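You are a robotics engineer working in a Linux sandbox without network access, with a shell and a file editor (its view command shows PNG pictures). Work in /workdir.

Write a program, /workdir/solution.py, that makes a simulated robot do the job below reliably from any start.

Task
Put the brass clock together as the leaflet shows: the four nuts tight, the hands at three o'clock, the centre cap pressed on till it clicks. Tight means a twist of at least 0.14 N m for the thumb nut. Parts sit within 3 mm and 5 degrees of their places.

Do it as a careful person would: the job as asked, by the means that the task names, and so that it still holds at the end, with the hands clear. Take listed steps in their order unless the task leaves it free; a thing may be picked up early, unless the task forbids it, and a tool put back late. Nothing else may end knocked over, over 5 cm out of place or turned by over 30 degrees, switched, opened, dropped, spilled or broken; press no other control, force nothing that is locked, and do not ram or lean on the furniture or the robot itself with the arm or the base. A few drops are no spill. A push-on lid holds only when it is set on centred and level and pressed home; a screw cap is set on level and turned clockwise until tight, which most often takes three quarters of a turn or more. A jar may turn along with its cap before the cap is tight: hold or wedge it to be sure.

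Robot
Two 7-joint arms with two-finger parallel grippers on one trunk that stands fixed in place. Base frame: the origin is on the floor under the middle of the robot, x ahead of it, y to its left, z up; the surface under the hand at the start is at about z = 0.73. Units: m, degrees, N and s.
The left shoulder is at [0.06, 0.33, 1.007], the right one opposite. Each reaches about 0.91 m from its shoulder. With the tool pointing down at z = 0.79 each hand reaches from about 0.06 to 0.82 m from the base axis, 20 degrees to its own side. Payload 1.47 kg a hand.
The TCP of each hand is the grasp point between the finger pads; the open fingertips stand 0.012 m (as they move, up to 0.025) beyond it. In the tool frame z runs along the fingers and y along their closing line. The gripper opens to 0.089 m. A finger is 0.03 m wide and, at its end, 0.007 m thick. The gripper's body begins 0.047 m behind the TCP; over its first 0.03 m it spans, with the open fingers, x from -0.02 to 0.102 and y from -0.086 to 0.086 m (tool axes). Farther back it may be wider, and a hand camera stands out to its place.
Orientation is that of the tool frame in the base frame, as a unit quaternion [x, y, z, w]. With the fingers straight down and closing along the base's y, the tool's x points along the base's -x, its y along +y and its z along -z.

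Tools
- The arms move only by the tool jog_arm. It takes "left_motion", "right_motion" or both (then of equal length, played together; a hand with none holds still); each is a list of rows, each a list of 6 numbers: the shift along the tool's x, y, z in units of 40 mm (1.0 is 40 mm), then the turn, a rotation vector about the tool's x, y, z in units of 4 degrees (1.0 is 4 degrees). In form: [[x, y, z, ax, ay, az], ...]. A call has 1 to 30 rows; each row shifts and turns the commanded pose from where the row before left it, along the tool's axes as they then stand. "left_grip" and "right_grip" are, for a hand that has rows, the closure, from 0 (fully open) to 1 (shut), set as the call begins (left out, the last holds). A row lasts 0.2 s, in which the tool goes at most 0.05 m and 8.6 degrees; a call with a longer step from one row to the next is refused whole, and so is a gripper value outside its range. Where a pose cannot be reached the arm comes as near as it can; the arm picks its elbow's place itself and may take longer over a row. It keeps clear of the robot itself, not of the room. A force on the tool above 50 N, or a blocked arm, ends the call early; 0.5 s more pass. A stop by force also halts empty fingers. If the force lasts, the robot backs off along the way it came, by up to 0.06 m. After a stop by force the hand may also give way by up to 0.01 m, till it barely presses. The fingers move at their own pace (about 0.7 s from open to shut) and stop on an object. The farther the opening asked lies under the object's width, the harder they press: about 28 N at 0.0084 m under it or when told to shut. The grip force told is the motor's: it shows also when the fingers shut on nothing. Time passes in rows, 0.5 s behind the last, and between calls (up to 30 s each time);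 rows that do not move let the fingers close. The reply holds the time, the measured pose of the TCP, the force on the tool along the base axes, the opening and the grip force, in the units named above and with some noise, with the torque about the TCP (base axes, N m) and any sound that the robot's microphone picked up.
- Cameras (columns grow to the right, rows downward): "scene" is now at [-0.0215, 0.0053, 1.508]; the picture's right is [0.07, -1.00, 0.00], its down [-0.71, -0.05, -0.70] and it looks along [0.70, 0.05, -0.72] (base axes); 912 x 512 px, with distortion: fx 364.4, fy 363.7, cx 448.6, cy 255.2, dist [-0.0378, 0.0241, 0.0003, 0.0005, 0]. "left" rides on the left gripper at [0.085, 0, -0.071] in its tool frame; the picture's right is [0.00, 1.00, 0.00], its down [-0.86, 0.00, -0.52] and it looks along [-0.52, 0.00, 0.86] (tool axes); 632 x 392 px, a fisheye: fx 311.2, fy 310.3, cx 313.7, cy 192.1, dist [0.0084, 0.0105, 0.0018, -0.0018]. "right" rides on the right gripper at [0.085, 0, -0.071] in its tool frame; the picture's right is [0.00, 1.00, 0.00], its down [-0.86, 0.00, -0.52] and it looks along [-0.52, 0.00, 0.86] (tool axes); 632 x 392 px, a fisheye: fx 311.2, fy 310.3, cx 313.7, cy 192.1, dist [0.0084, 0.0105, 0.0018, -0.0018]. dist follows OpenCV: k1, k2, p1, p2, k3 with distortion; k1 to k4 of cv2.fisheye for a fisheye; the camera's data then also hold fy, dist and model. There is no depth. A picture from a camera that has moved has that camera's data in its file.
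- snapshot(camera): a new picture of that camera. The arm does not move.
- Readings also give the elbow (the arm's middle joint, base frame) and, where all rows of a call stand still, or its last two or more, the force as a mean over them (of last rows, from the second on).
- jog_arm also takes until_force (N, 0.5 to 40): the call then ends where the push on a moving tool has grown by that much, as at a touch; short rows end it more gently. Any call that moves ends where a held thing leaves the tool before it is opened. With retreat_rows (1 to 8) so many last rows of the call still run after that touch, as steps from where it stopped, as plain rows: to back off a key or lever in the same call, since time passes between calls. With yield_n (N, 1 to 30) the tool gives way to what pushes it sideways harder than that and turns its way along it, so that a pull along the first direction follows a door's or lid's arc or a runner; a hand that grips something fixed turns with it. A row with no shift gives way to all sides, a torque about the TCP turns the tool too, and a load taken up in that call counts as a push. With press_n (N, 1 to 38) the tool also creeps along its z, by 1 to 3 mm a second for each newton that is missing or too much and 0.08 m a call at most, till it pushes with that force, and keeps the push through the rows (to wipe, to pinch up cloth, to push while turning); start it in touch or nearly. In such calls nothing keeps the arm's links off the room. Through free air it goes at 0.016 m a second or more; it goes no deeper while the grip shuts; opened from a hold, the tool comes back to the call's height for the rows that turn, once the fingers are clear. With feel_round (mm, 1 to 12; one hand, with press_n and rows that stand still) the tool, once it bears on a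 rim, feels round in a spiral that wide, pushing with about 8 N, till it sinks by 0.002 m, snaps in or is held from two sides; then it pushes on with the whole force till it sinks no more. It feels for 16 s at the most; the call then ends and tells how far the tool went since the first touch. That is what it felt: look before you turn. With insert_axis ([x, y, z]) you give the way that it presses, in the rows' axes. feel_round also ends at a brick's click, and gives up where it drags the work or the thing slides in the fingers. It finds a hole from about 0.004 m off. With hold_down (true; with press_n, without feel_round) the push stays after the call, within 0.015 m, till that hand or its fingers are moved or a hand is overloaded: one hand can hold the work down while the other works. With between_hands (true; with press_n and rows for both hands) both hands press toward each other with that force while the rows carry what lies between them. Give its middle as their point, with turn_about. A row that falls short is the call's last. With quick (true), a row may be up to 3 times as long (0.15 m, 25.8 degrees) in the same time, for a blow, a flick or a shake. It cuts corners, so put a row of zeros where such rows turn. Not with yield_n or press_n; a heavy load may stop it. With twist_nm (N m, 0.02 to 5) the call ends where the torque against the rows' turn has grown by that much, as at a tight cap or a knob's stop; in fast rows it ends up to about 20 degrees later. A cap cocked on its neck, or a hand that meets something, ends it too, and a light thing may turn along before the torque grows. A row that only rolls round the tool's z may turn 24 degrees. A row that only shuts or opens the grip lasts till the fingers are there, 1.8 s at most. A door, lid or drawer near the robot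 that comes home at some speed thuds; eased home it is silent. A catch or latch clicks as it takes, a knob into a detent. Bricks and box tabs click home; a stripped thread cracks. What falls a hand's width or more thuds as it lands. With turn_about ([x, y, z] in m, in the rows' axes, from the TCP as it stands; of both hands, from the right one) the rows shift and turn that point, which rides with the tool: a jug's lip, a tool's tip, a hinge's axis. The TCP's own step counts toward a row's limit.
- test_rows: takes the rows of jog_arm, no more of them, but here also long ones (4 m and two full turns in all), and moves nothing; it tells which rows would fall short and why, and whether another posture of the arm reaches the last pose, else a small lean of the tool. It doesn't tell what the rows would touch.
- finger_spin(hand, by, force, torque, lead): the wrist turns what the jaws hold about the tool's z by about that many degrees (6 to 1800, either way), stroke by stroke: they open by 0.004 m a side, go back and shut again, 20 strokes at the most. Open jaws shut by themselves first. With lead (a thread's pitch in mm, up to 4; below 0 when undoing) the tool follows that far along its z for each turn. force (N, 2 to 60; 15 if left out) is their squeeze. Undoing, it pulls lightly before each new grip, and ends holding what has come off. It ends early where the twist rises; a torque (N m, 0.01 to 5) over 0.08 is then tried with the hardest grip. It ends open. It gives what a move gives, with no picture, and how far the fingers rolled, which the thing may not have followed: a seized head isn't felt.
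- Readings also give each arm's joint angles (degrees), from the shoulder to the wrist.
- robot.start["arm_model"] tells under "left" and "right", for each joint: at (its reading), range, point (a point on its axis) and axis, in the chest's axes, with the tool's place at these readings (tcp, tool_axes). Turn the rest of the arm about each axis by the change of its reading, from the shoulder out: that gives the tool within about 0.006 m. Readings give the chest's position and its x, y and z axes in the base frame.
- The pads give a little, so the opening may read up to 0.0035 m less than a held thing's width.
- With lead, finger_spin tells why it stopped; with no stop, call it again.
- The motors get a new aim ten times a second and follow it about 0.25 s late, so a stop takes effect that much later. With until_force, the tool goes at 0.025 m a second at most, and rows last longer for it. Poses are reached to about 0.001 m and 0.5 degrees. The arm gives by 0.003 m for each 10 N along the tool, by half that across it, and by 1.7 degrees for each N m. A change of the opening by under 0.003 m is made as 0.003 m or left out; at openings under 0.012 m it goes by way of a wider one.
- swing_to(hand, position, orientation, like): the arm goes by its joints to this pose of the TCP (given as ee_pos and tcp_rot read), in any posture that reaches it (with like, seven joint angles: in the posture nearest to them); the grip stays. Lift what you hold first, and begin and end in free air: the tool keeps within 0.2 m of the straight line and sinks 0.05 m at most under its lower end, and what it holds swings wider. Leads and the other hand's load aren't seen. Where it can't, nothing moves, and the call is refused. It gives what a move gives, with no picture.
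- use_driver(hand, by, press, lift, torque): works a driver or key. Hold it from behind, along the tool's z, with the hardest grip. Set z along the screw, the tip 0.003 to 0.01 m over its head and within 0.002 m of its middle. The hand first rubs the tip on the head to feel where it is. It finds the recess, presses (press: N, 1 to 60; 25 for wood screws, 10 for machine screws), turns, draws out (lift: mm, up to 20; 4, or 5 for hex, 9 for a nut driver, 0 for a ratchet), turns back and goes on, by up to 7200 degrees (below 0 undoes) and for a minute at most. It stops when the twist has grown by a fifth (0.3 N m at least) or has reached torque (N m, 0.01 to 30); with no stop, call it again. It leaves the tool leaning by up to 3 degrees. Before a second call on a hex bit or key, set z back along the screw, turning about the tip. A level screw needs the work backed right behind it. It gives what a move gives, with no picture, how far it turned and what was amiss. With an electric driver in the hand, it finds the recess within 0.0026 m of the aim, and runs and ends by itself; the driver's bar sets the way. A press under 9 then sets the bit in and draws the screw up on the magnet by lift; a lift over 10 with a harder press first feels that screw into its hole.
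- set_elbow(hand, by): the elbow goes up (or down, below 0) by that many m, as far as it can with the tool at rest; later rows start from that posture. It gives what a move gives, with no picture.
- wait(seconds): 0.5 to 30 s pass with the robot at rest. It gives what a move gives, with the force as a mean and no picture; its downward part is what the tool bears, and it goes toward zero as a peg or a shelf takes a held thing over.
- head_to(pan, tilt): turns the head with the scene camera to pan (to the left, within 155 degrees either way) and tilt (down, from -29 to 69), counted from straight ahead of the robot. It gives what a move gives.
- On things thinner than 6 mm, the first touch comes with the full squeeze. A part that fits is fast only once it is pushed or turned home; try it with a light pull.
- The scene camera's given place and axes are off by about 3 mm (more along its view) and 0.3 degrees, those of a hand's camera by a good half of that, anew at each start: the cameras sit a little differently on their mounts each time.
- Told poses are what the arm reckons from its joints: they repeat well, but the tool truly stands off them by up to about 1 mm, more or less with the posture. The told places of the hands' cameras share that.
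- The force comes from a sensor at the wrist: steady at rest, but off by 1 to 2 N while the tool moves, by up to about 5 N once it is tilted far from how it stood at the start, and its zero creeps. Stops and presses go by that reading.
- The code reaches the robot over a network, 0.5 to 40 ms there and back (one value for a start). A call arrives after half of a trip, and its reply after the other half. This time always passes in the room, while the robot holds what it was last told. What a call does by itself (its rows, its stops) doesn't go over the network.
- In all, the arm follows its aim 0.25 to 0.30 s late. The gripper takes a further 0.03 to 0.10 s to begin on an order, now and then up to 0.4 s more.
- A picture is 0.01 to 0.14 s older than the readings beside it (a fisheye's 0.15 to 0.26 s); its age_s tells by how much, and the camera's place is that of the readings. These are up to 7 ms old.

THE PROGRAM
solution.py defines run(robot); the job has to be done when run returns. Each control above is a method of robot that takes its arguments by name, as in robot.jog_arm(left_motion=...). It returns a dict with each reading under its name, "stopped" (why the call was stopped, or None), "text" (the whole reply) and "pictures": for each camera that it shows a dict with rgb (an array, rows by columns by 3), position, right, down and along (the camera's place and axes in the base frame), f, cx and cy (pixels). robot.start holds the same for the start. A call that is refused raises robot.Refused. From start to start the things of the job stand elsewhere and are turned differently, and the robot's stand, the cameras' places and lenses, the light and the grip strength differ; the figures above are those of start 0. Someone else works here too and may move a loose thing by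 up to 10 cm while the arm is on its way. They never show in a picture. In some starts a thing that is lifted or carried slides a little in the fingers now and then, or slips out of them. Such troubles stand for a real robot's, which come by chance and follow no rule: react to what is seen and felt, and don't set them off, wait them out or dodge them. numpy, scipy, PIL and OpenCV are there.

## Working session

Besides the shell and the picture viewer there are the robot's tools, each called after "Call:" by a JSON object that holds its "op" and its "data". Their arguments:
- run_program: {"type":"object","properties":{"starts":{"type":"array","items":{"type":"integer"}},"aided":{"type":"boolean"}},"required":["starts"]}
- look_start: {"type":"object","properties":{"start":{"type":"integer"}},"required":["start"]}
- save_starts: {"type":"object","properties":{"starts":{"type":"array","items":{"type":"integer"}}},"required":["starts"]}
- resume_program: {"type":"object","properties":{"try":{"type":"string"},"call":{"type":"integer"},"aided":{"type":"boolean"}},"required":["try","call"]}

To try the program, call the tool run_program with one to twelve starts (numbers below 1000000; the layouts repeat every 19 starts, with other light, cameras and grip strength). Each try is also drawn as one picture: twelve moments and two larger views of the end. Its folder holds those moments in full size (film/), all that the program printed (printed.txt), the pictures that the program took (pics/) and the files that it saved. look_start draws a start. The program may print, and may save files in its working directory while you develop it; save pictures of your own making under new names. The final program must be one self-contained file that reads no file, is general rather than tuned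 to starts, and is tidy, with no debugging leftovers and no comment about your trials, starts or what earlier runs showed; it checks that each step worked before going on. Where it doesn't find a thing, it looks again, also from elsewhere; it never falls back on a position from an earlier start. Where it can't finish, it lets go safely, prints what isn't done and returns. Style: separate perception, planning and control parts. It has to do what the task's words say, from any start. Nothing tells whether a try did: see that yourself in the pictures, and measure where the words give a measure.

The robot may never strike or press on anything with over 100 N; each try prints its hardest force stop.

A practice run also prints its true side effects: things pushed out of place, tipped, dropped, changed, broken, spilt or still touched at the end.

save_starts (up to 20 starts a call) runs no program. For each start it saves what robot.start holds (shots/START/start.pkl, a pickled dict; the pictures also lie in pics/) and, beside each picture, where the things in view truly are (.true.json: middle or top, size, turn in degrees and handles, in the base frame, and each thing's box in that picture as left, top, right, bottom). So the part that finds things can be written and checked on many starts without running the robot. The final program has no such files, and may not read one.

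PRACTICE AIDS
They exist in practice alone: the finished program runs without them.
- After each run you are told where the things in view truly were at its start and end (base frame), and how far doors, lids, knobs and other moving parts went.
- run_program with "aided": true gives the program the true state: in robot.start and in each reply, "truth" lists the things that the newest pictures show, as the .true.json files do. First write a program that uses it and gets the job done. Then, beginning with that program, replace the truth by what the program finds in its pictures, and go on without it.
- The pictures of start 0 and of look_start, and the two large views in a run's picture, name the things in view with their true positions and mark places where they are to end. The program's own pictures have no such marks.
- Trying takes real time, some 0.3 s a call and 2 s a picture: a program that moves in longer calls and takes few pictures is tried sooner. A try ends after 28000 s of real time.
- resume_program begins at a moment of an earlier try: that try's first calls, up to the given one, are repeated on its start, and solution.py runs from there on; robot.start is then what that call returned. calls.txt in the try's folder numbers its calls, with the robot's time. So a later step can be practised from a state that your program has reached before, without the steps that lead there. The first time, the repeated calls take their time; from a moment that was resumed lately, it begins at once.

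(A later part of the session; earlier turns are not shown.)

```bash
cd dev/src; cat > e_planning.py <<'EOF'
# =============================================================================
# Planning
# =============================================================================

SHOULDERS = {"left": np.array([60.0, 330.0, 1007.0]), "right": np.array([60.0, -330.0, 1007.0])}
SAFE_Z = TABLE_Z + BACK_HEIGHT + CENTRE_TIP + 16      # nothing on the bench stands this high
JAW_ROOM = 7.0                                        # by this much the jaws open wider than a part
CAMERA_AT = np.array([85.0, 0.0, -70.5])


def tool_axes(yaw, lean=0.0):
    """Fingers down, the camera's side toward `yaw`, the fingertips leaning that way."""
    return turn([0, 0, yaw]) @ turn([0, -lean, 0]) @ np.diag([1.0, -1.0, -1.0])


def spare_reach(side, tool):
    """How much farther the arm could stretch with the tool at this pose."""
    axis = tool[:3, 2]
    flange = tool[:3, 3] - 247 * axis - SHOULDERS[side]
    along = flange @ axis
    return 640 - float(np.hypot(along, norm(flange - along * axis) - 76))


def wrist_roll(side, tool):
    return wrap(bearing(tool[:3, 0]) - bearing(tool[:3, 3] - SHOULDERS[side]))


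def grasp_pose(grip, spot, lean):
    """The tool's pose in the part's frame, with the pads' section through the held band centred on the spot."""
    x, y, yaw = spot
    axes, depth = tool_axes(yaw, lean), grip.depth + grip.deepening * lean
    slope = np.tan(np.radians(lean))
    ahead = min(depth / max(slope, 1e-6), PAD_WIDTH * np.hypot(1, slope) - depth * slope)
    corner = np.array([x, y, grip.height - depth]) - heading(yaw) * (ahead - depth * slope) / 2
    return frame(axes, corner + axes[:, 0] * PAD_WIDTH / 2 - axes[:, 2] * fingertip(grip.width))


def travel_height(tool, load=None):
    """The TCP's height at which the fingers and a held (shape, pose on the tool) pass over everything."""
    points = np.array([[x, 0, fingertip(16)] for x in (-PAD_WIDTH / 2, PAD_WIDTH / 2)])
    if load is not None:
        points = np.r_[points, apply(load[1], load[0].cloud)]
    return SAFE_Z - float((points @ tool[2, :3]).min())


def viewing_pose(axes, point, height, off_fingers=17.0):
    """The tool pose at that height whose camera sees the point that many degrees off the fingers' direction."""
    ray = axes @ [-np.sin(np.radians(off_fingers)), 0, np.cos(np.radians(off_fingers))]
    camera = axes @ CAMERA_AT
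    return frame(axes, point - ray * (point[2] - height - camera[2]) / ray[2] - camera)


def crowding(tool, opening, surroundings):
    """A cost for how near the gripper comes to things on its way down to the pose; infinite if it would touch."""
    boxes, cost = gripper_boxes(opening), 0.0
    lowest = apply(tool, [[-PAD_WIDTH / 2, 0, fingertip(opening)]])[0, 2]
    for shape, pose in surroundings:
        cloud = apply(pose, shape.cloud)
        cloud = cloud[(cloud[:, 2] > lowest - 8) & (norm(cloud[:, :2] - tool[:2, 3]) < 60 + cloud[:, 2] - lowest)]
        if len(cloud):
            swept = np.concatenate([cloud - rise * UP for rise in (0, 12, 24, 40)])
            local = apply(inverse(tool), swept[swept[:, 2] > lowest - 8])[:, None]
            nearest = norm(np.maximum(np.maximum(boxes[:, 0] - local, local - boxes[:, 1]), 0)).min()
            cost += np.inf if nearest < 0.8 else max(0.0, 8 - nearest) ** 2 / 8
    return cost


def stance_cost(side, part, pose, grasp, surroundings):
    """The cost of holding the part at that pose with that arm and grasp."""
    tool = pose @ grasp
    raised = at_height(tool, max(tool[2, 3], travel_height(tool, (part.shape, inverse(grasp)))))
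    reach, roll = min(spare_reach(side, tool), spare_reach(side, raised)), abs(wrist_roll(side, tool))
    if reach < 0 or roll > 140:
        return np.inf
    return max(0.0, 20 - reach) / 10 + roll / 30 + crowding(tool, part.grip.width + JAW_ROOM, surroundings)


@dataclass
class Transfer:
    """How to carry a part: the arm, the tool's pose in the part's frame, and the part's pose at the end."""
    side: str
    grasp: np.ndarray
    goal: np.ndarray


def plan_transfer(bench, part, goal, sides=tuple(SHOULDERS)):
    """The cheapest way to carry the part to the goal, or None.  A round part may arrive at any turn."""
    here, there = (bench.near(pose[:3, 3], 130, but=[part]) for pose in (part.pose, goal))
    best, best_cost = None, np.inf
    for lean in part.grip.leans:
        grasps = [grasp_pose(part.grip, spot, lean) for spot in part.grip.spots]
        for side in sides:
            if 0.6 * lean >= best_cost:
                break
            taking = np.array([stance_cost(side, part, part.pose, grasp, here) for grasp in grasps])
            setting = np.array([stance_cost(side, part, goal, grasp, there) if np.isfinite(taking).any() else np.inf
                                for grasp in grasps])
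            first, last = (np.argmin(taking + setting),) * 2 if part.keyed else (taking.argmin(), setting.argmin())
            cost = 0.6 * lean + taking[first] + setting[last]
            if cost < best_cost:
                best, best_cost = Transfer(side, grasps[first], goal @ grasps[last] @ inverse(grasps[first])), cost
    return best


def footprint(thing):
    """Points that outline the thing from above."""
    return apply(thing.pose, thing.shape.cloud)[:, :2]


def clock_clearance(poses, obstacles):
    """The least distance from the back plate's outline, at any of the poses, to the obstacle points."""
    outline = BACK_PLATE.solids[0].figure
    return min(outline((obstacles - pose[:2, 3]) @ pose[:2, :2]).min() for pose in poses)


def between(start, end, step=8.0):
    """Upright poses along the straight way from one to the other."""
    swing = wrap(yaw_of(end) - yaw_of(start))
    shares = np.linspace(0, 1, int(max(gap(start, end), 1.7 * abs(swing)) / step) + 2)
    return [upright(*(start[:3, 3] + share * (end - start)[:3, 3]), yaw_of(start) + share * swing) for share in shares]


def reach_shortage(clock):
    """How far the arms are from reaching every part of a clock there with an upright tool and room to spare."""
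    def spare(side, point):
        return spare_reach(side, frame(tool_axes(0), [*apply(clock, [*point, 0])[:2], SAFE_Z + 35]))

    spares = [max(spare(side, stud) for side in SHOULDERS) for stud in STUDS]
    spares += [spare(side, (0, 0)) for side in SHOULDERS] + [spare("right", STUDS[1])]
    return sum(max(0.0, 25 - value) + 10 * max(0.0, -value) for value in spares)


def plan_work_spot(bench):
    """Poses that lead the back plate to where the arms can work on it best."""
    start = bench.clock.pose
    obstacles = np.concatenate([footprint(thing) for thing in bench.things
                                if thing.carrier is None and thing not in (bench.clock, bench.cap)])
    obstacles = obstacles[norm(obstacles - (start[:2, 3] - [90, 0])) < 330]
    rim = BACK_PLATE.solids[0].rim
    squeeze = min(6.0, clock_clearance([start], obstacles) - 1)
    spots = []
    for x in np.arange(560, 760, 8.0):
        for y in np.arange(-100, 200, 8.0):
            for yaw in (-20, -10, 0, 10, 20):
                spot = upright(x, y, start[2, 3], yaw)
                room = min(clock_clearance([spot], obstacles), bench.table.from_edge(apply(spot, rim)).min() + 5)
                if room > 8:
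                    spots.append((reach_shortage(spot) + 2 * max(0.0, 20 - room) + abs(yaw) / 2 + gap(spot, start) / 20, spot))
    spots.sort(key=lambda entry: entry[0])
    for _, spot in spots[:150]:
        middle = between(start, spot)[len(between(start, spot)) // 2]
        for way in [[spot]] + [[shifted(middle, [0, aside, 0]), spot] for aside in (15, -15, 30, -30, 50, -50)]:
            poses = [pose for a, b in zip([start] + way, way) for pose in between(a, b)]
            if clock_clearance(poses, obstacles) > squeeze:
                return way
    return []


def plan_parking(bench, part, avoid):
    """A bare spot on the table for the part, clear of the points to avoid, or None."""
    points = np.stack(np.meshgrid(np.arange(500, 800, 10.0), np.arange(-550, 600, 10.0), [TABLE_Z]), -1).reshape(-1, 3)
    room = np.minimum(bench.table.room(points), bench.table.from_edge(points) - 10)
    points, room = points[room > part.shape.radius + 12], room[room > part.shape.radius + 12]
    taken = np.concatenate([avoid] + [footprint(thing) for thing in bench.things if thing is not part])
    room = np.minimum(room, cKDTree(taken).query(points[:, :2])[0]) - part.shape.radius
    cost = norm(points - part.pose[:3, 3]) + 20 * np.maximum(0, 30 - room)
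    for index in np.argsort(cost):
        tool = frame(tool_axes(0), [*points[index, :2], SAFE_Z + 35])
        if room[index] > 12 and max(spare_reach(side, tool) for side in SHOULDERS) > 5:
            return upright(*points[index], yaw_of(part.pose))
    return None


EOF
sed -i 's/^from scipy.spatial.transform/from scipy.spatial import cKDTree\nfrom scipy.spatial.transform/; s/import dataclass, field/import dataclass/' a_geometry.py
cat > f_control.py <<'EOF'
# =============================================================================
# Control
# =============================================================================

class Setback(Exception):
    """A step went wrong in a way that a fresh try may mend."""


class Arm:
    """One arm.  `pose` is where the tool is; rows are counted from `aim`, where it is held to be."""
    USUAL_JOINTS = [0, 0, 0, 100, 0, 45, 0]

    def __init__(self, robot, side):
        self.robot, self.side = robot, side
        self.note(robot.start)
        self.aim, self.commanded_axes = self.read.copy(), self.read[:3, :3]
        self.mounts = [inverse(self.read) @ told_pose(robot.start["pictures"][side])]
        self.fix = np.eye(4)

    def note(self, reply):
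        self.reply = reply
        self.read = frame(Rotation.from_quat(reply[self.side + "_tcp_rot"]).as_matrix(),
                          1000 * np.array(reply[self.side + "_ee_pos"]))
        self.opening = 1000 * reply[self.side + "_grip_width"]
        self.force = np.array(reply[self.side + "_force"])

    @property
    def pose(self):
        return frame(self.aim[:3, :3], self.read[:3, 3])

    @property
    def mount(self):
        samples = np.array(self.mounts)
        return frame(Rotation.from_matrix(samples[:, :3, :3]).mean().as_matrix(), samples[:, :3, 3].mean(0))

    def trust_reading(self):
        """Takes the measured pose as the aim, after a move that did not end where it was sent."""
        if norm(turn_vector(self.read[:3, :3] @ self.aim[:3, :3].T)) > 0.8:
            self.aim, self.commanded_axes = self.read.copy(), self.read[:3, :3]
        self.aim = self.pose

    def follow(self, poses, opening=None, **options):
        """Plays one row for each pose.  Gives the reason if the call was stopped."""
        rows = []
        for pose in poses:
            change = pose[:3, :3] @ self.aim[:3, :3].T
            shift = self.commanded_axes.T @ (pose - self.aim)[:3, 3]
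            rows.append([*shift / 40, *self.commanded_axes.T @ turn_vector(change) / 4])
            self.aim, self.commanded_axes = pose, Rotation.from_matrix(change @ self.commanded_axes).as_matrix()
        options[self.side + "_motion"] = np.round(rows, 6).tolist()
        if opening is not None:
            options[self.side + "_grip"] = float(np.clip(1 - opening / FULL_OPENING, 0, 1))
        self.note(self.robot.jog_arm(**options))
        if self.reply["stopped"] or gap(self.read, self.aim) + abs(self.read[2, 3] - self.aim[2, 3]) > 5:
            self.trust_reading()
        return self.reply["stopped"]

    def move(self, target, opening=None, pace=30.0):
        """Goes straight to the target through free air, easing in and out; `pace` is the mean step a row."""
        start, swing = self.aim, turn_vector(target[:3, :3] @ self.aim[:3, :3].T)
        if abs(wrist_roll(self.side, start) - wrist_roll(self.side, target)) > 170:
            halfway = bearing(start[:3, 3] - SHOULDERS[self.side])
            self.move(frame(tool_axes(halfway), (start + target)[:3, 3] / 2), opening, pace)
            return self.move(target, opening, pace)
        count = int(max(norm((target - start)[:3, 3]) / pace, norm(swing) / 5.3)) + 2
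        shares = np.arange(1, count + 1) / count
        poses = [frame(turn(share * swing) @ start[:3, :3], start[:3, 3] + share * (target - start)[:3, 3])
                 for share in shares ** 2 * (3 - 2 * shares)]
        for first in range(0, count, 30):
            if self.follow(poses[first:first + 30], opening):
                raise Setback(f"the {self.side} arm was stopped: {self.reply['stopped']}")
        if norm((self.pose - target)[:3, 3]) > 8:
            raise Setback(f"the {self.side} arm fell short of its target")

    def swing(self, target):
        """Goes to the target by the joints, into the arm's usual posture."""
        self.note(self.robot.swing_to(hand=self.side, position=(target[:3, 3] / 1000).tolist(), like=self.USUAL_JOINTS,
                                      orientation=Rotation.from_matrix(target[:3, :3]).as_quat().tolist()))
        self.aim, self.commanded_axes = target, target[:3, :3]
        self.trust_reading()

    def home_in(self, target, drop):
        """Comes down on the target from `drop` over it in short steps, taking out the arm's error at each."""
        for gain, share in ((0.8, 1.0), (0.6, 0.6), (0.5, 0.3), (0.0, 0.0)):
            self.move(shifted(target, share * drop * UP), pace=6.0)
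            self.aim = shifted(self.aim, gain * (self.pose - self.aim)[:3, 3])

    def feel_down(self, heights, force=3.0):
        """Sinks through the heights, one a row, till something pushes back.  Tells whether it did."""
        line = self.aim
        for first in range(0, len(heights), 30):
            if self.follow([at_height(line, z) for z in heights[first:first + 30]], until_force=force):
                self.aim = at_height(line, self.read[2, 3])
                return True
        return False

    def set_jaws(self, opening):
        self.follow([self.aim], opening)

    def rest(self, seconds=0.5):
        self.note(self.robot.wait(seconds=seconds))

    def look(self, learn_mount=False):
        """A picture by the hand's camera, once the arm is still."""
        self.rest()
        picture = self.robot.snapshot(camera=self.side)["pictures"][self.side]
        if learn_mount:
            self.mounts.append(inverse(self.read) @ told_pose(picture))
        tool = told_pose(picture) @ inverse(self.mount)
        self.read = frame(tool[:3, :3], (tool + self.read)[:3, 3] / 2)
        self.aim = frame(tool[:3, :3], self.aim[:3, 3])
        view = View(picture, self.read, self.mount, self.fix, self.opening)
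        dev_view(self, picture, view)  #dev
        return view


EOF
cat > g_job.py <<'EOF'
# =============================================================================
# The job
# =============================================================================

SURVEY_SPOTS = {"left": ([560, 80, 970], [550, 300, 970]), "right": ([560, -250, 970],)}
RESTING_SPOTS = {"left": [500, 360, 960], "right": [500, -360, 960]}
FOUND = 0.45                      # the least support at which a thing counts as seen


class Clockmaker:
    def __init__(self, robot):
        self.robot, self.bench = robot, Bench()
        self.arms = {side: Arm(robot, side) for side in SHOULDERS}
        self.calibrated = set()

    # ---- getting about ----

    def load_of(self, arm):
        held = self.bench.riders(arm)
        return (held[0].shape, held[0].place) if held else None

    def rise(self, arm):
        height = travel_height(arm.aim, self.load_of(arm))
        if arm.aim[2, 3] < height - 2:
            arm.move(at_height(arm.aim, height), pace=15.0)

    def travel(self, arm, target, opening=None):
        """Brings the arm over everything to the target, with the other arm out of its way."""
        for other in self.arms.values():
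            resting = frame(tool_axes(0), RESTING_SPOTS[other.side])
            if other is not arm and abs(other.aim[1, 3]) < 300 + 50 * (other.aim[0, 3] > 560):
                self.rise(other)
                other.move(resting)
                other.swing(resting)
        self.rise(arm)
        arm.move(target, opening, pace=20.0 if self.load_of(arm) else 30.0)

    def look_at(self, arm, axes, point, opening=None, off_fingers=17.0):
        height = travel_height(frame(axes, 0), self.load_of(arm))
        self.travel(arm, viewing_pose(axes, point, height, off_fingers), opening)
        return arm.look()

    # ---- finding things ----

    def survey(self):
        """Looks over the whole table and finds every loose thing on it."""
        bench, views = self.bench, []
        for side, spots in SURVEY_SPOTS.items():
            arm = self.arms[side]
            self.rise(arm)
            for number, spot in enumerate(spots):
                (arm.move if number else arm.swing)(frame(tool_axes(0, 42), spot))
                views.append(arm.look(learn_mount=side not in self.calibrated))
        bench.table = TableTop(views)
        found = []

        def allowed(points):
            free = bench.table.from_edge(points) > 4
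            if found:
                free[free] = cKDTree(np.concatenate(found)).query(points[free][:, :2], distance_upper_bound=8)[0] > 7
            return free

        for thing in bench.things:
            if thing.carrier is None and thing is not bench.stand:
                fit = locate(thing, bench.riders(thing), views, allowed)
                note("survey", thing.name, fit)  #dev
                if fit.support < FOUND:
                    raise Setback(f"the {thing.name} is not to be seen")
                thing.put(fit.pose)
                if thing is bench.front:
                    bench.stand.put(fit.pose)
                    found.append(footprint(bench.stand))
                found += [footprint(each) for each in (thing, *bench.riders(thing))]

    def calibrate(self, arm):
        """Finds how the camera sits on the hand, by rolling it over the back plate."""
        clock, views = self.bench.clock, []
        for lean in (0, 6, 12, 18, 24, 30):
            toward = bearing(clock.pose[:3, 3] - SHOULDERS[arm.side])
            axes = tool_axes(toward, lean)
            tool = frame(axes, clock.pose[:3, 3] + axes[:, 2] * (clock.pose[2, 3] - SAFE_Z - 30) / -axes[2, 2] * 1.0)
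            if spare_reach(arm.side, tool) > 5:
                break
        for roll in (0, 120, 0, -120):
            self.travel(arm, tool @ upright(0, 0, 0, roll), FULL_OPENING)
            if roll or not views:
                views.append(arm.look(learn_mount=True))
        for view in views:
            view.tool = view.told @ inverse(arm.mount)
        seen = sight(clock, views[0], 15)
        fix, fit = calibrate(views, BACK_PLATE, at_height(seen.pose, TABLE_Z + BACK_HEIGHT))
        note("calibrated", arm.side, fix[:3, 3], turn_vector(fix), fit)  #dev
        if fit.support < FOUND:
            raise Setback("the back plate is not where it was")
        arm.fix = fix
        clock.put(fit.pose)
        self.calibrated.add(arm.side)

    # ---- taking and setting down ----

    def take(self, part, goal, sides=tuple(SHOULDERS)):
        """Picks the part up so that it can be carried to the goal.  Gives the arm and the part's final pose."""
        bench = self.bench
        plan = plan_transfer(bench, part, goal, sides)
        if plan is None:
            raise Setback(f"no arm can carry the {part.name}")
        arm, opening = self.arms[plan.side], part.grip.width + JAW_ROOM
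        others = bench.near(part.pose[:3, 3], 60, but=[part, bench.stand, part.carrier])
        tool = part.pose @ plan.grasp
        overhead = self.look_at(arm, tool[:3, :3], apply(part.pose, [0, 0, part.shape.top / 2]), opening + 20,
                                17.0 + part.shape.radius / 8)
        fit = sight(part, overhead, 12, others)
        note("take", part.name, plan.side, "yaw %.0f lean %.0f" % (bearing(tool[:3, 0]), 180 - tilt_of(tool)), fit, (fit.pose - part.pose)[:3, 3])  #dev
        if fit.support < FOUND:
            raise Setback(f"the {part.name} is not where it was")
        part.put(fit.pose, part.carrier)
        tool = fit.pose @ plan.grasp
        arm.move(at_height(tool, arm.aim[2, 3]), opening)
        top = max(apply(fit.pose, part.shape.cloud)[:, 2].max(), tool[2, 3] - 20)
        clear = top + travel_height(tool) - SAFE_Z + 3
        arm.home_in(at_height(tool, clear), min(10.0, arm.aim[2, 3] - clear))
        if arm.feel_down(descent(clear, tool[2, 3], [tool[2, 3]], 2.5)) and arm.pose[2, 3] > tool[2, 3] + 1.5:
            raise Setback(f"the fingers met something over the {part.name}")
        arm.set_jaws(0)
        gripped = arm.look()
        note("  gripped", "w %.1f" % arm.opening, "off", apply(inverse(tool), arm.pose[:3, 3]), "F", arm.force)  #dev
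        if abs(arm.opening - part.grip.width + 1) > 3.5:
            raise Setback(f"the jaws did not close on the {part.name}")
        both = refine(part.shape, fit.pose, [overhead, gripped], level_freedom(part), others, reaches=(3, 2, 1.5))
        last = refine(part.shape, both.pose, [gripped], [1, 1, 0, 0, 0, part.keyed], others, reaches=(3, 2, 1.5))
        arm.aim = arm.pose
        part.put(last.pose, arm)
        note("  both", both, "last", last, "in hand", apply(part.place, [0, 0, part.grip.height]), "plan", apply(inverse(plan.grasp), [0, 0, part.grip.height]))  #dev
        return arm, plan.goal

    def let_go(self, arm, part, carrier):
        part.put(part.pose, carrier)
        arm.set_jaws(part.grip.width + JAW_ROOM)
        arm.move(shifted(arm.aim, (part.grip.depth + part.shape.top - part.grip.height + 8) * UP), pace=8.0)
        self.rise(arm)

    def set_on_table(self, arm, part, goal):
        tool = goal @ inverse(part.place)
        arm.move(shifted(tool, min(8.0, arm.aim[2, 3] - tool[2, 3]) * UP), pace=15.0)
        arm.feel_down(np.arange(arm.aim[2, 3] - 1, tool[2, 3] - 6, -1.0))
        self.let_go(arm, part, None)
        part.put(upright(*part.pose[:2, 3], goal[2, 3], yaw_of(part.pose)))

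    def bring_clock_near(self):
        """Moves the back plate to where both arms reach all of it; first the cap, if that lies in the way."""
        bench = self.bench
        way = plan_work_spot(bench)
        note("way", *way)  #dev
        if not way:
            return
        poses = [pose for a, b in zip([bench.clock.pose] + way, way) for pose in between(a, b)]
        if clock_clearance(poses, footprint(bench.cap)) < 22:
            spot = plan_parking(bench, bench.cap, np.concatenate([apply(pose, BACK_PLATE.cloud)[::5, :2] for pose in poses]))
            note("park", spot)  #dev
            arm, spot = self.take(bench.cap, spot)
            self.rise(arm)
            self.travel(arm, at_height(spot @ inverse(bench.cap.place), arm.aim[2, 3]))
            self.set_on_table(arm, bench.cap, spot)
        arm, _ = self.take(bench.clock, way[-1])
        for pose in [bench.clock.pose] + way:
            arm.move(shifted(pose, 4 * UP) @ inverse(bench.clock.place), pace=10.0)
            note("  carried", arm.force, arm.opening)  #dev
        self.set_on_table(arm, bench.clock, way[-1])

    # ---- fitting ----

    def find_clock(self, arm, views):
        """Measures the clock's pose in the views, the newest last."""
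        clock = self.bench.clock
        others = [(thing.shape, thing.pose) for thing in self.bench.riders(clock)]
        fit = sight(clock, views[-1], 10, others)
        if len(views) > 1 and gap(fit.pose, clock.pose) < 2:
            fit = refine(BACK_PLATE, at_height(fit.pose, TABLE_Z + BACK_HEIGHT), views, level_freedom(clock), others, reaches=(2, 1.5, 1.5))
            note("  clock both", fit)  #dev
            fit = refine(BACK_PLATE, fit.pose, views[-1:], [1, 1, 0, 0, 0, 1], others, reaches=(1.5, 1.5))
        note("  clock", fit, (fit.pose - clock.pose)[:3, 3])  #dev
        if fit.support < FOUND:
            raise Setback("the clock is not where it was")
        clock.put(fit.pose)

    def check_hold(self, arm, part, view):
        pads = frame(view.tool[:3, :3], apply(view.tool, [0, 0, 18]))
        fit = refine(part.shape, view.tool @ part.place, [view], [1.5, 0.3, 1.5, 0.5, 3, 0.5 * part.keyed], about=pads)
        change = inverse(pads) @ fit.pose @ inverse(view.tool @ part.place) @ pads
        note("  hold", "%.2f" % fit.support, fit.count, change[:3, 3], turn_vector(change), "w %.1f" % arm.opening)  #dev

    def fit_part(self, part):
        bench, clock = self.bench, self.bench.clock
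        arm, goal = self.take(part, clock.pose @ part.seat)
        seat = inverse(clock.pose) @ goal
        arm.move(shifted(arm.aim, 30 * UP), pace=6.0)
        overhead = self.look_at(arm, (goal @ inverse(part.place))[:3, :3], apply(goal, [0, 0, part.gates[0] / 2]))
        self.check_hold(arm, part, overhead)
        self.find_clock(arm, [overhead])
        tool = clock.pose @ seat @ inverse(part.place)
        arm.move(at_height(tool, arm.aim[2, 3]), pace=15.0)
        arm.move(shifted(tool, min(part.gates[0] + 12, arm.aim[2, 3] - tool[2, 3]) * UP), pace=10.0)
        close = arm.look()
        self.check_hold(arm, part, close)
        self.find_clock(arm, [overhead, close])
        tool = clock.pose @ seat @ inverse(part.place)
        if not part.keyed:
            tool = frame(arm.aim[:3, :3], apply(clock.pose @ seat, [0, 0, 0]) - arm.aim[:3, :3] @ part.place[:3, 3])
        tool = dev_offset(part, tool)  #dev
        self.insert(arm, part, tool)
        self.let_go(arm, part, clock)
        part.place = seat
        view = arm.look()
        self.find_clock(arm, [view])
        others = [(thing.shape, thing.pose) for thing in bench.riders(clock) if thing is not part]
        fit = refine(part.shape, part.pose, [view], [0.3, 0.3, 3, 0, 0, 4 * part.keyed], others)
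        note("  seated", fit.support, inverse(part.pose) @ fit.pose)  #dev

    def insert(self, arm, part, tool):
        """Lowers the held part onto its pin till the tool is at its pose; where it catches, tries round about."""
        floor = tool[2, 3]
        slow = [floor + gate for gate in part.gates] + [floor]
        arm.home_in(shifted(tool, (part.gates[0] + 2) * UP), 7.0)
        for miss in search_pattern():
            heading_for = shifted(tool, miss)
            if miss.any():
                arm.move(at_height(heading_for, arm.aim[2, 3] + 3))
            before = apply(inverse(tool), arm.pose[:3, 3])  #dev
            touched = arm.feel_down(descent(arm.aim[2, 3], floor - 3, slow))
            left = arm.pose[2, 3] - floor
            note("  insert", miss[:2], "from", (tool[:3, :3] @ before), "to", (arm.pose - tool)[:3, 3], touched, "F", arm.force)  #dev
            if left < 1.5:
                return
        raise Setback(f"the {part.name} does not go on")

    def assemble(self):
        bench = self.bench
        steps = [("survey", self.survey), ("calibrate left", lambda: self.calibrate(self.arms["left"])),
                 ("bring near", self.bring_clock_near), ("calibrate right", lambda: self.calibrate(self.arms["right"]))]
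        steps += [(part.name, lambda part=part: self.fit_part(part)) for part in bench.parts]
        for name, step in steps:
            if dev_skip(self, name):  #dev
                continue  #dev
            step()
            dev_done(self, name)  #dev


def descent(start, end, slow_at, fast=4.5):
    """Heights from start down to end, a millimetre apart near the given ones."""
    heights = [start]
    while heights[-1] > end + 0.05:
        room = min(heights[-1] - z - 2.5 if heights[-1] > z - 2.5 else np.inf for z in slow_at + [end])
        heights.append(max(end, heights[-1] - np.clip(room, 1.0, fast)))
    return heights[1:]


def search_pattern():
    yield np.zeros(3)
    for radius, count in ((0.7, 6), (1.4, 10)):
        for index in range(count):
            yield radius * heading(index * 360 / count)


def run(robot):
    robot = DevRobot(robot)  #dev
    maker = Clockmaker(robot)
    dev_restore(maker)  #dev
    try:
        maker.assemble()
    except DevStop:  #dev
        pass  #dev
    except Setback as trouble:
        print("Not done:", trouble)
EOF
cd /workdir; cat > dev/devaid.py <<'EOF'
# ---- development aids (not in the final program) ----
import pickle, base64, time as _time
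np.set_printoptions(suppress=True, linewidth=200, precision=2)
DEV = {"calls": 0, "done": [], "views": 0, "t": 0.0}
class DevStop(Exception): pass
class DevRobot:
    def __init__(self, robot):
        self._r = robot; self.start = robot.start; self.Refused = robot.Refused
    def __getattr__(self, name):
        def call(**kw):
            DEV["calls"] += 1
            r = getattr(self._r, name)(**kw)
            DEV["t"] = r.get("time_s", DEV["t"])
            if r.get("truth"): DEV["truth"] = r["truth"]
            log = open("log.txt", "a"); log.write("%d %s %s\n   %s\n" % (DEV["calls"], name, {k: (len(v) if k.endswith("motion") else v) for k, v in kw.items()}, r["text"].replace("\n", " | ")[:900])); log.close()
            for word in ("click", "thud", "crack"):
                if word in r["text"]: note("  SOUND", [l for l in r["text"].split("\n") if word in l][0][:120])
            return r
        return call
def _fmt(a):
    if isinstance(a, Fit): return "%s s%.2f n%d" % (_fmt(a.pose), a.support, a.count)
    if isinstance(a, np.ndarray) and a.shape == (4, 4): return "(%.2f %.2f %.2f yaw %.2f%s)" % (*a[:3, 3], yaw_of(a), " tilt %.1f" % tilt_of(a) if tilt_of(a) > 0.05 else "")
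    if isinstance(a, np.ndarray): return "[" + " ".join("%.2f" % x for x in a.ravel()) + "]"
    if isinstance(a, float): return "%.2f" % a
    return str(a)
def note(*a):
    with open("notes.txt", "a") as f: f.write("c%d v%d " % (DEV["calls"], DEV["views"] - 1) + " ".join(_fmt(x) for x in a) + "\n")
def _things(maker):
    return {t.name: (getattr(t.carrier, "name", None) or getattr(t.carrier, "side", None), t.place) for t in maker.bench.things}
def dev_view(arm, picture, view):
    meta = {k: v for k, v in picture.items() if k != "rgb"}
    maker = DEV["maker"]
    pickle.dump({"meta": meta, "call": DEV["calls"], "side": arm.side, "tool": view.tool, "mount": arm.mount, "fix": view.fix, "opening": view.opening,
                 "things": _things(maker), "poses": {t.name: t.pose for t in maker.bench.things}, "truth": DEV.get("truth"), "png": cv2.imencode(".png", picture["rgb"])[1]}, open("v%03d.pkl" % DEV["views"], "wb"))
    DEV["views"] += 1
def dev_skip(maker, name): return name in DEV["done"]
def dev_done(maker, name):
    DEV["done"].append(name)
    note("== done", name, "t=%.0f" % DEV["t"])
    state = {"dev": {k: DEV[k] for k in ("calls", "done", "views")}, "things": _things(maker), "table": maker.bench.table.maps if maker.bench.table else None,
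             "maker": {k: v for k, v in vars(maker).items() if k not in ("robot", "bench", "arms")},
             "arms": {s: {k: v for k, v in vars(a).items() if k not in ("robot", "reply")} for s, a in maker.arms.items()}}
    pickle.dump(state, open("state_%s.pkl" % name.replace(" ", "_"), "wb"))
    if name == DEV_UNTIL: raise DevStop
def dev_restore(maker):
    DEV["maker"] = maker
    if not DEV_STATE: return
    import zlib
    state = pickle.loads(zlib.decompress(base64.b64decode(DEV_STATE)))
    DEV.update(state["dev"]); vars(maker).update(state["maker"])
    named = {t.name: t for t in maker.bench.things}; named.update(maker.arms); named[None] = None
    for n, (c, p) in state["things"].items(): named[n].carrier, named[n].place = named[c], p
    if state["table"]: maker.bench.table = TableTop.__new__(TableTop); maker.bench.table.maps = state["table"]
    for s, v in state["arms"].items(): vars(maker.arms[s]).update(v)
def dev_offset(part, tool): return shifted(tool, np.array(DEV_OFFSETS.get(part.name, [0, 0, 0]), float))
EOF
cat > dev/build.py <<'EOF'
"""python dev/build.py [final] [until=STEP] [from=RUN:STEP] [off=dict] [extra=file]"""
import sys, glob, base64, zlib, pickle, re
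A=dict(a.split('=',1) if '=' in a else (a,1) for a in sys.argv[1:])
src=''.join(open(f).read() for f in sorted(glob.glob('/workdir/dev/src/*.py')))
if 'final' in A:
    src=''.join(l for l in src.splitlines(True) if not l.rstrip().endswith('#dev'))
else:
    state=''
    if 'from' in A:
        run,step=A['from'].split(':'); d=glob.glob('/workdir/runs/%03d_*'%int(run))[0]
        raw=open(d+'/state_%s.pkl'%step.replace(' ','_'),'rb').read(); state=base64.b64encode(zlib.compress(raw)).decode()
        print('resume: try',d.split('/')[-1],'call',pickle.loads(raw)['dev']['calls'])
    src+='\n\n'+open('/workdir/dev/devaid.py').read()+'DEV_UNTIL = %r\nDEV_OFFSETS = %s\nDEV_STATE = %r\n'%(A.get('until'),A.get('off','{}'),state)
    if 'extra' in A: src+=open(A['extra']).read()
open('/workdir/solution.py','w').write(src); compile(src,'solution.py','exec')
EOF
cat >> dev/lib.py <<'EOF'
def note(*a): pass
def rv(run,i):
    d=pk(run,'v%03d'%i); pic=dict(d['meta']); pic['rgb']=cv2.imdecode(d['png'],1)
    v=View(pic,d['tool'],d['mount'],d['fix'],d['opening']); v.d=d; v.poses=d['poses']; return v
EOF
cat > /tmp/t.py <<'EOF'
exec(open('/workdir/dev/lib.py').read())
import time
V=[mkview(pk(6,n)['pic']) for n in ('sl','sm','sr')]
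t=time.time(); bench=Bench(); bench.table=TableTop(V); print('table',time.time()-t)
save('pics/a.png',np.hstack([np.dstack([np.clip(m*3,0,255).astype(np.uint8)[::-1,::-1]]*3) for m in bench.table.maps]))
found=[]
def allowed(points):
    free = bench.table.from_edge(points) > 4
    if found: free[free] = cKDTree(np.concatenate(found)).query(points[free][:, :2], distance_upper_bound=8)[0] > 7
    return free
for th in bench.things:
    if th.carrier is None and th is not bench.stand:
        t=time.time(); f=locate(th,bench.riders(th),V,allowed); th.put(f.pose); print(th.name,pstr(f.pose),'%.2f'%f.support,'%.1fs'%(time.time()-t))
        if th is bench.front: bench.stand.put(f.pose); found.append(footprint(bench.stand))
        found+=[footprint(e) for e in (th,*bench.riders(th))]
t=time.time(); way=plan_work_spot(bench); print([pstr(w) for w in way],time.time()-t)
poses=[p for a,b in zip([bench.clock.pose]+way,way) for p in between(a,b)]
spot=plan_parking(bench,bench.cap,np.concatenate([apply(p,BACK_PLATE.cloud)[::5,:2] for p in poses])); print('park',pstr(spot))
def show(part,goal,carrier):
    t=time.time(); pl=plan_transfer(bench,part,goal)
    if pl is None: print(part.name,'NONE'); part.put(goal,carrier); return
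    a,b=part.pose@pl.grasp,pl.goal@pl.grasp
    print('%-13s %-5s lean %2.0f yaw %4.0f -> %4.0f  reach %.0f %.0f'%(part.name,pl.side,180-tilt_of(a),bearing(a[:3,0]),bearing(b[:3,0]),spare_reach(pl.side,a),spare_reach(pl.side,b)),'%.1fs'%(time.time()-t)); part.put(pl.goal,carrier)
show(bench.cap,spot,None); show(bench.clock,way[-1],None)
for p in bench.parts: show(p,bench.clock.pose@p.seat,bench.clock)
EOF
python /tmp/t.py
```

```text
table 0.25778818130493164
wheel tray (696.98 318.28 743.85 yaw 13.13 tilt 0.00) 0.98 0.8s
fittings tray (613.88 -215.97 743.42 yaw -4.26 tilt 0.00) 0.81 0.7s
back plate (791.37 39.16 746.56 yaw -17.90 tilt 0.00) 0.84 0.8s
front plate (790.76 -140.86 747.75 yaw 0.11 tilt 0.00) 0.73 0.8s
dial (826.86 -323.73 729.28 yaw -19.85 tilt 0.00) 0.86 0.3s
cap (623.36 23.94 729.99 yaw 0.00 tilt 0.00) 0.42 1.7s
['(608.00 20.00 746.56 yaw 0.00 tilt 0.00)'] 1.8533971309661865
park (610.00 140.00 730.00 yaw 0.00 tilt 0.00)
cap           left  lean  0 yaw  -30 ->  -15  reach 75 134 0.0s
back plate    left  lean 24 yaw  -33 ->  -15  reach 28 183 0.0s
anchor        left  lean  0 yaw   -2 ->  -31  reach 141 57 0.0s
escape wheel  left  lean  0 yaw   -2 ->  -30  reach 124 51 0.0s
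barrel        left  lean  0 yaw   13 ->  -30  reach 50 121 0.0s
large wheel   left  lean  0 yaw   -2 ->  -30  reach 34 85 0.0s
medium wheel  left  lean  6 yaw   -2 ->  -45  reach 37 86 0.0s
pillar 1      right lean 12 yaw   26 ->   30  reach 137 34 0.1s
pillar 2      right lean  0 yaw   11 ->   30  reach 101 39 0.0s
pillar 3      right lean  0 yaw   11 ->   45  reach 116 80 0.0s
pillar 4      right lean  0 yaw   11 ->   30  reach 128 148 0.0s
front plate   right lean 25 yaw   43 ->   43  reach 31 146 0.0s
nut 1         left  lean  0 yaw  -34 ->  -15  reach 31 52 0.2s
nut 2         right lean  0 yaw   26 ->   30  reach 156 36 0.1s
nut 3         right lean  0 yaw   11 ->   45  reach 172 78 0.1s
nut 4         right lean  0 yaw   11 ->   30  reach 185 145 0.0s
dial          right lean 12 yaw   25 ->   45  reach 16 125 0.0s
hour wheel    left  lean  0 yaw   -2 ->   45  reach 100 82 0.1s
hour hand     right lean  0 yaw   -4 ->  -90  reach 172 60 0.0s
minute hand   right lean  0 yaw   -4 ->    0  reach 177 59 0.0s
cap           left  lean  0 yaw   30 ->  -30  reach 134 78 0.1s
```

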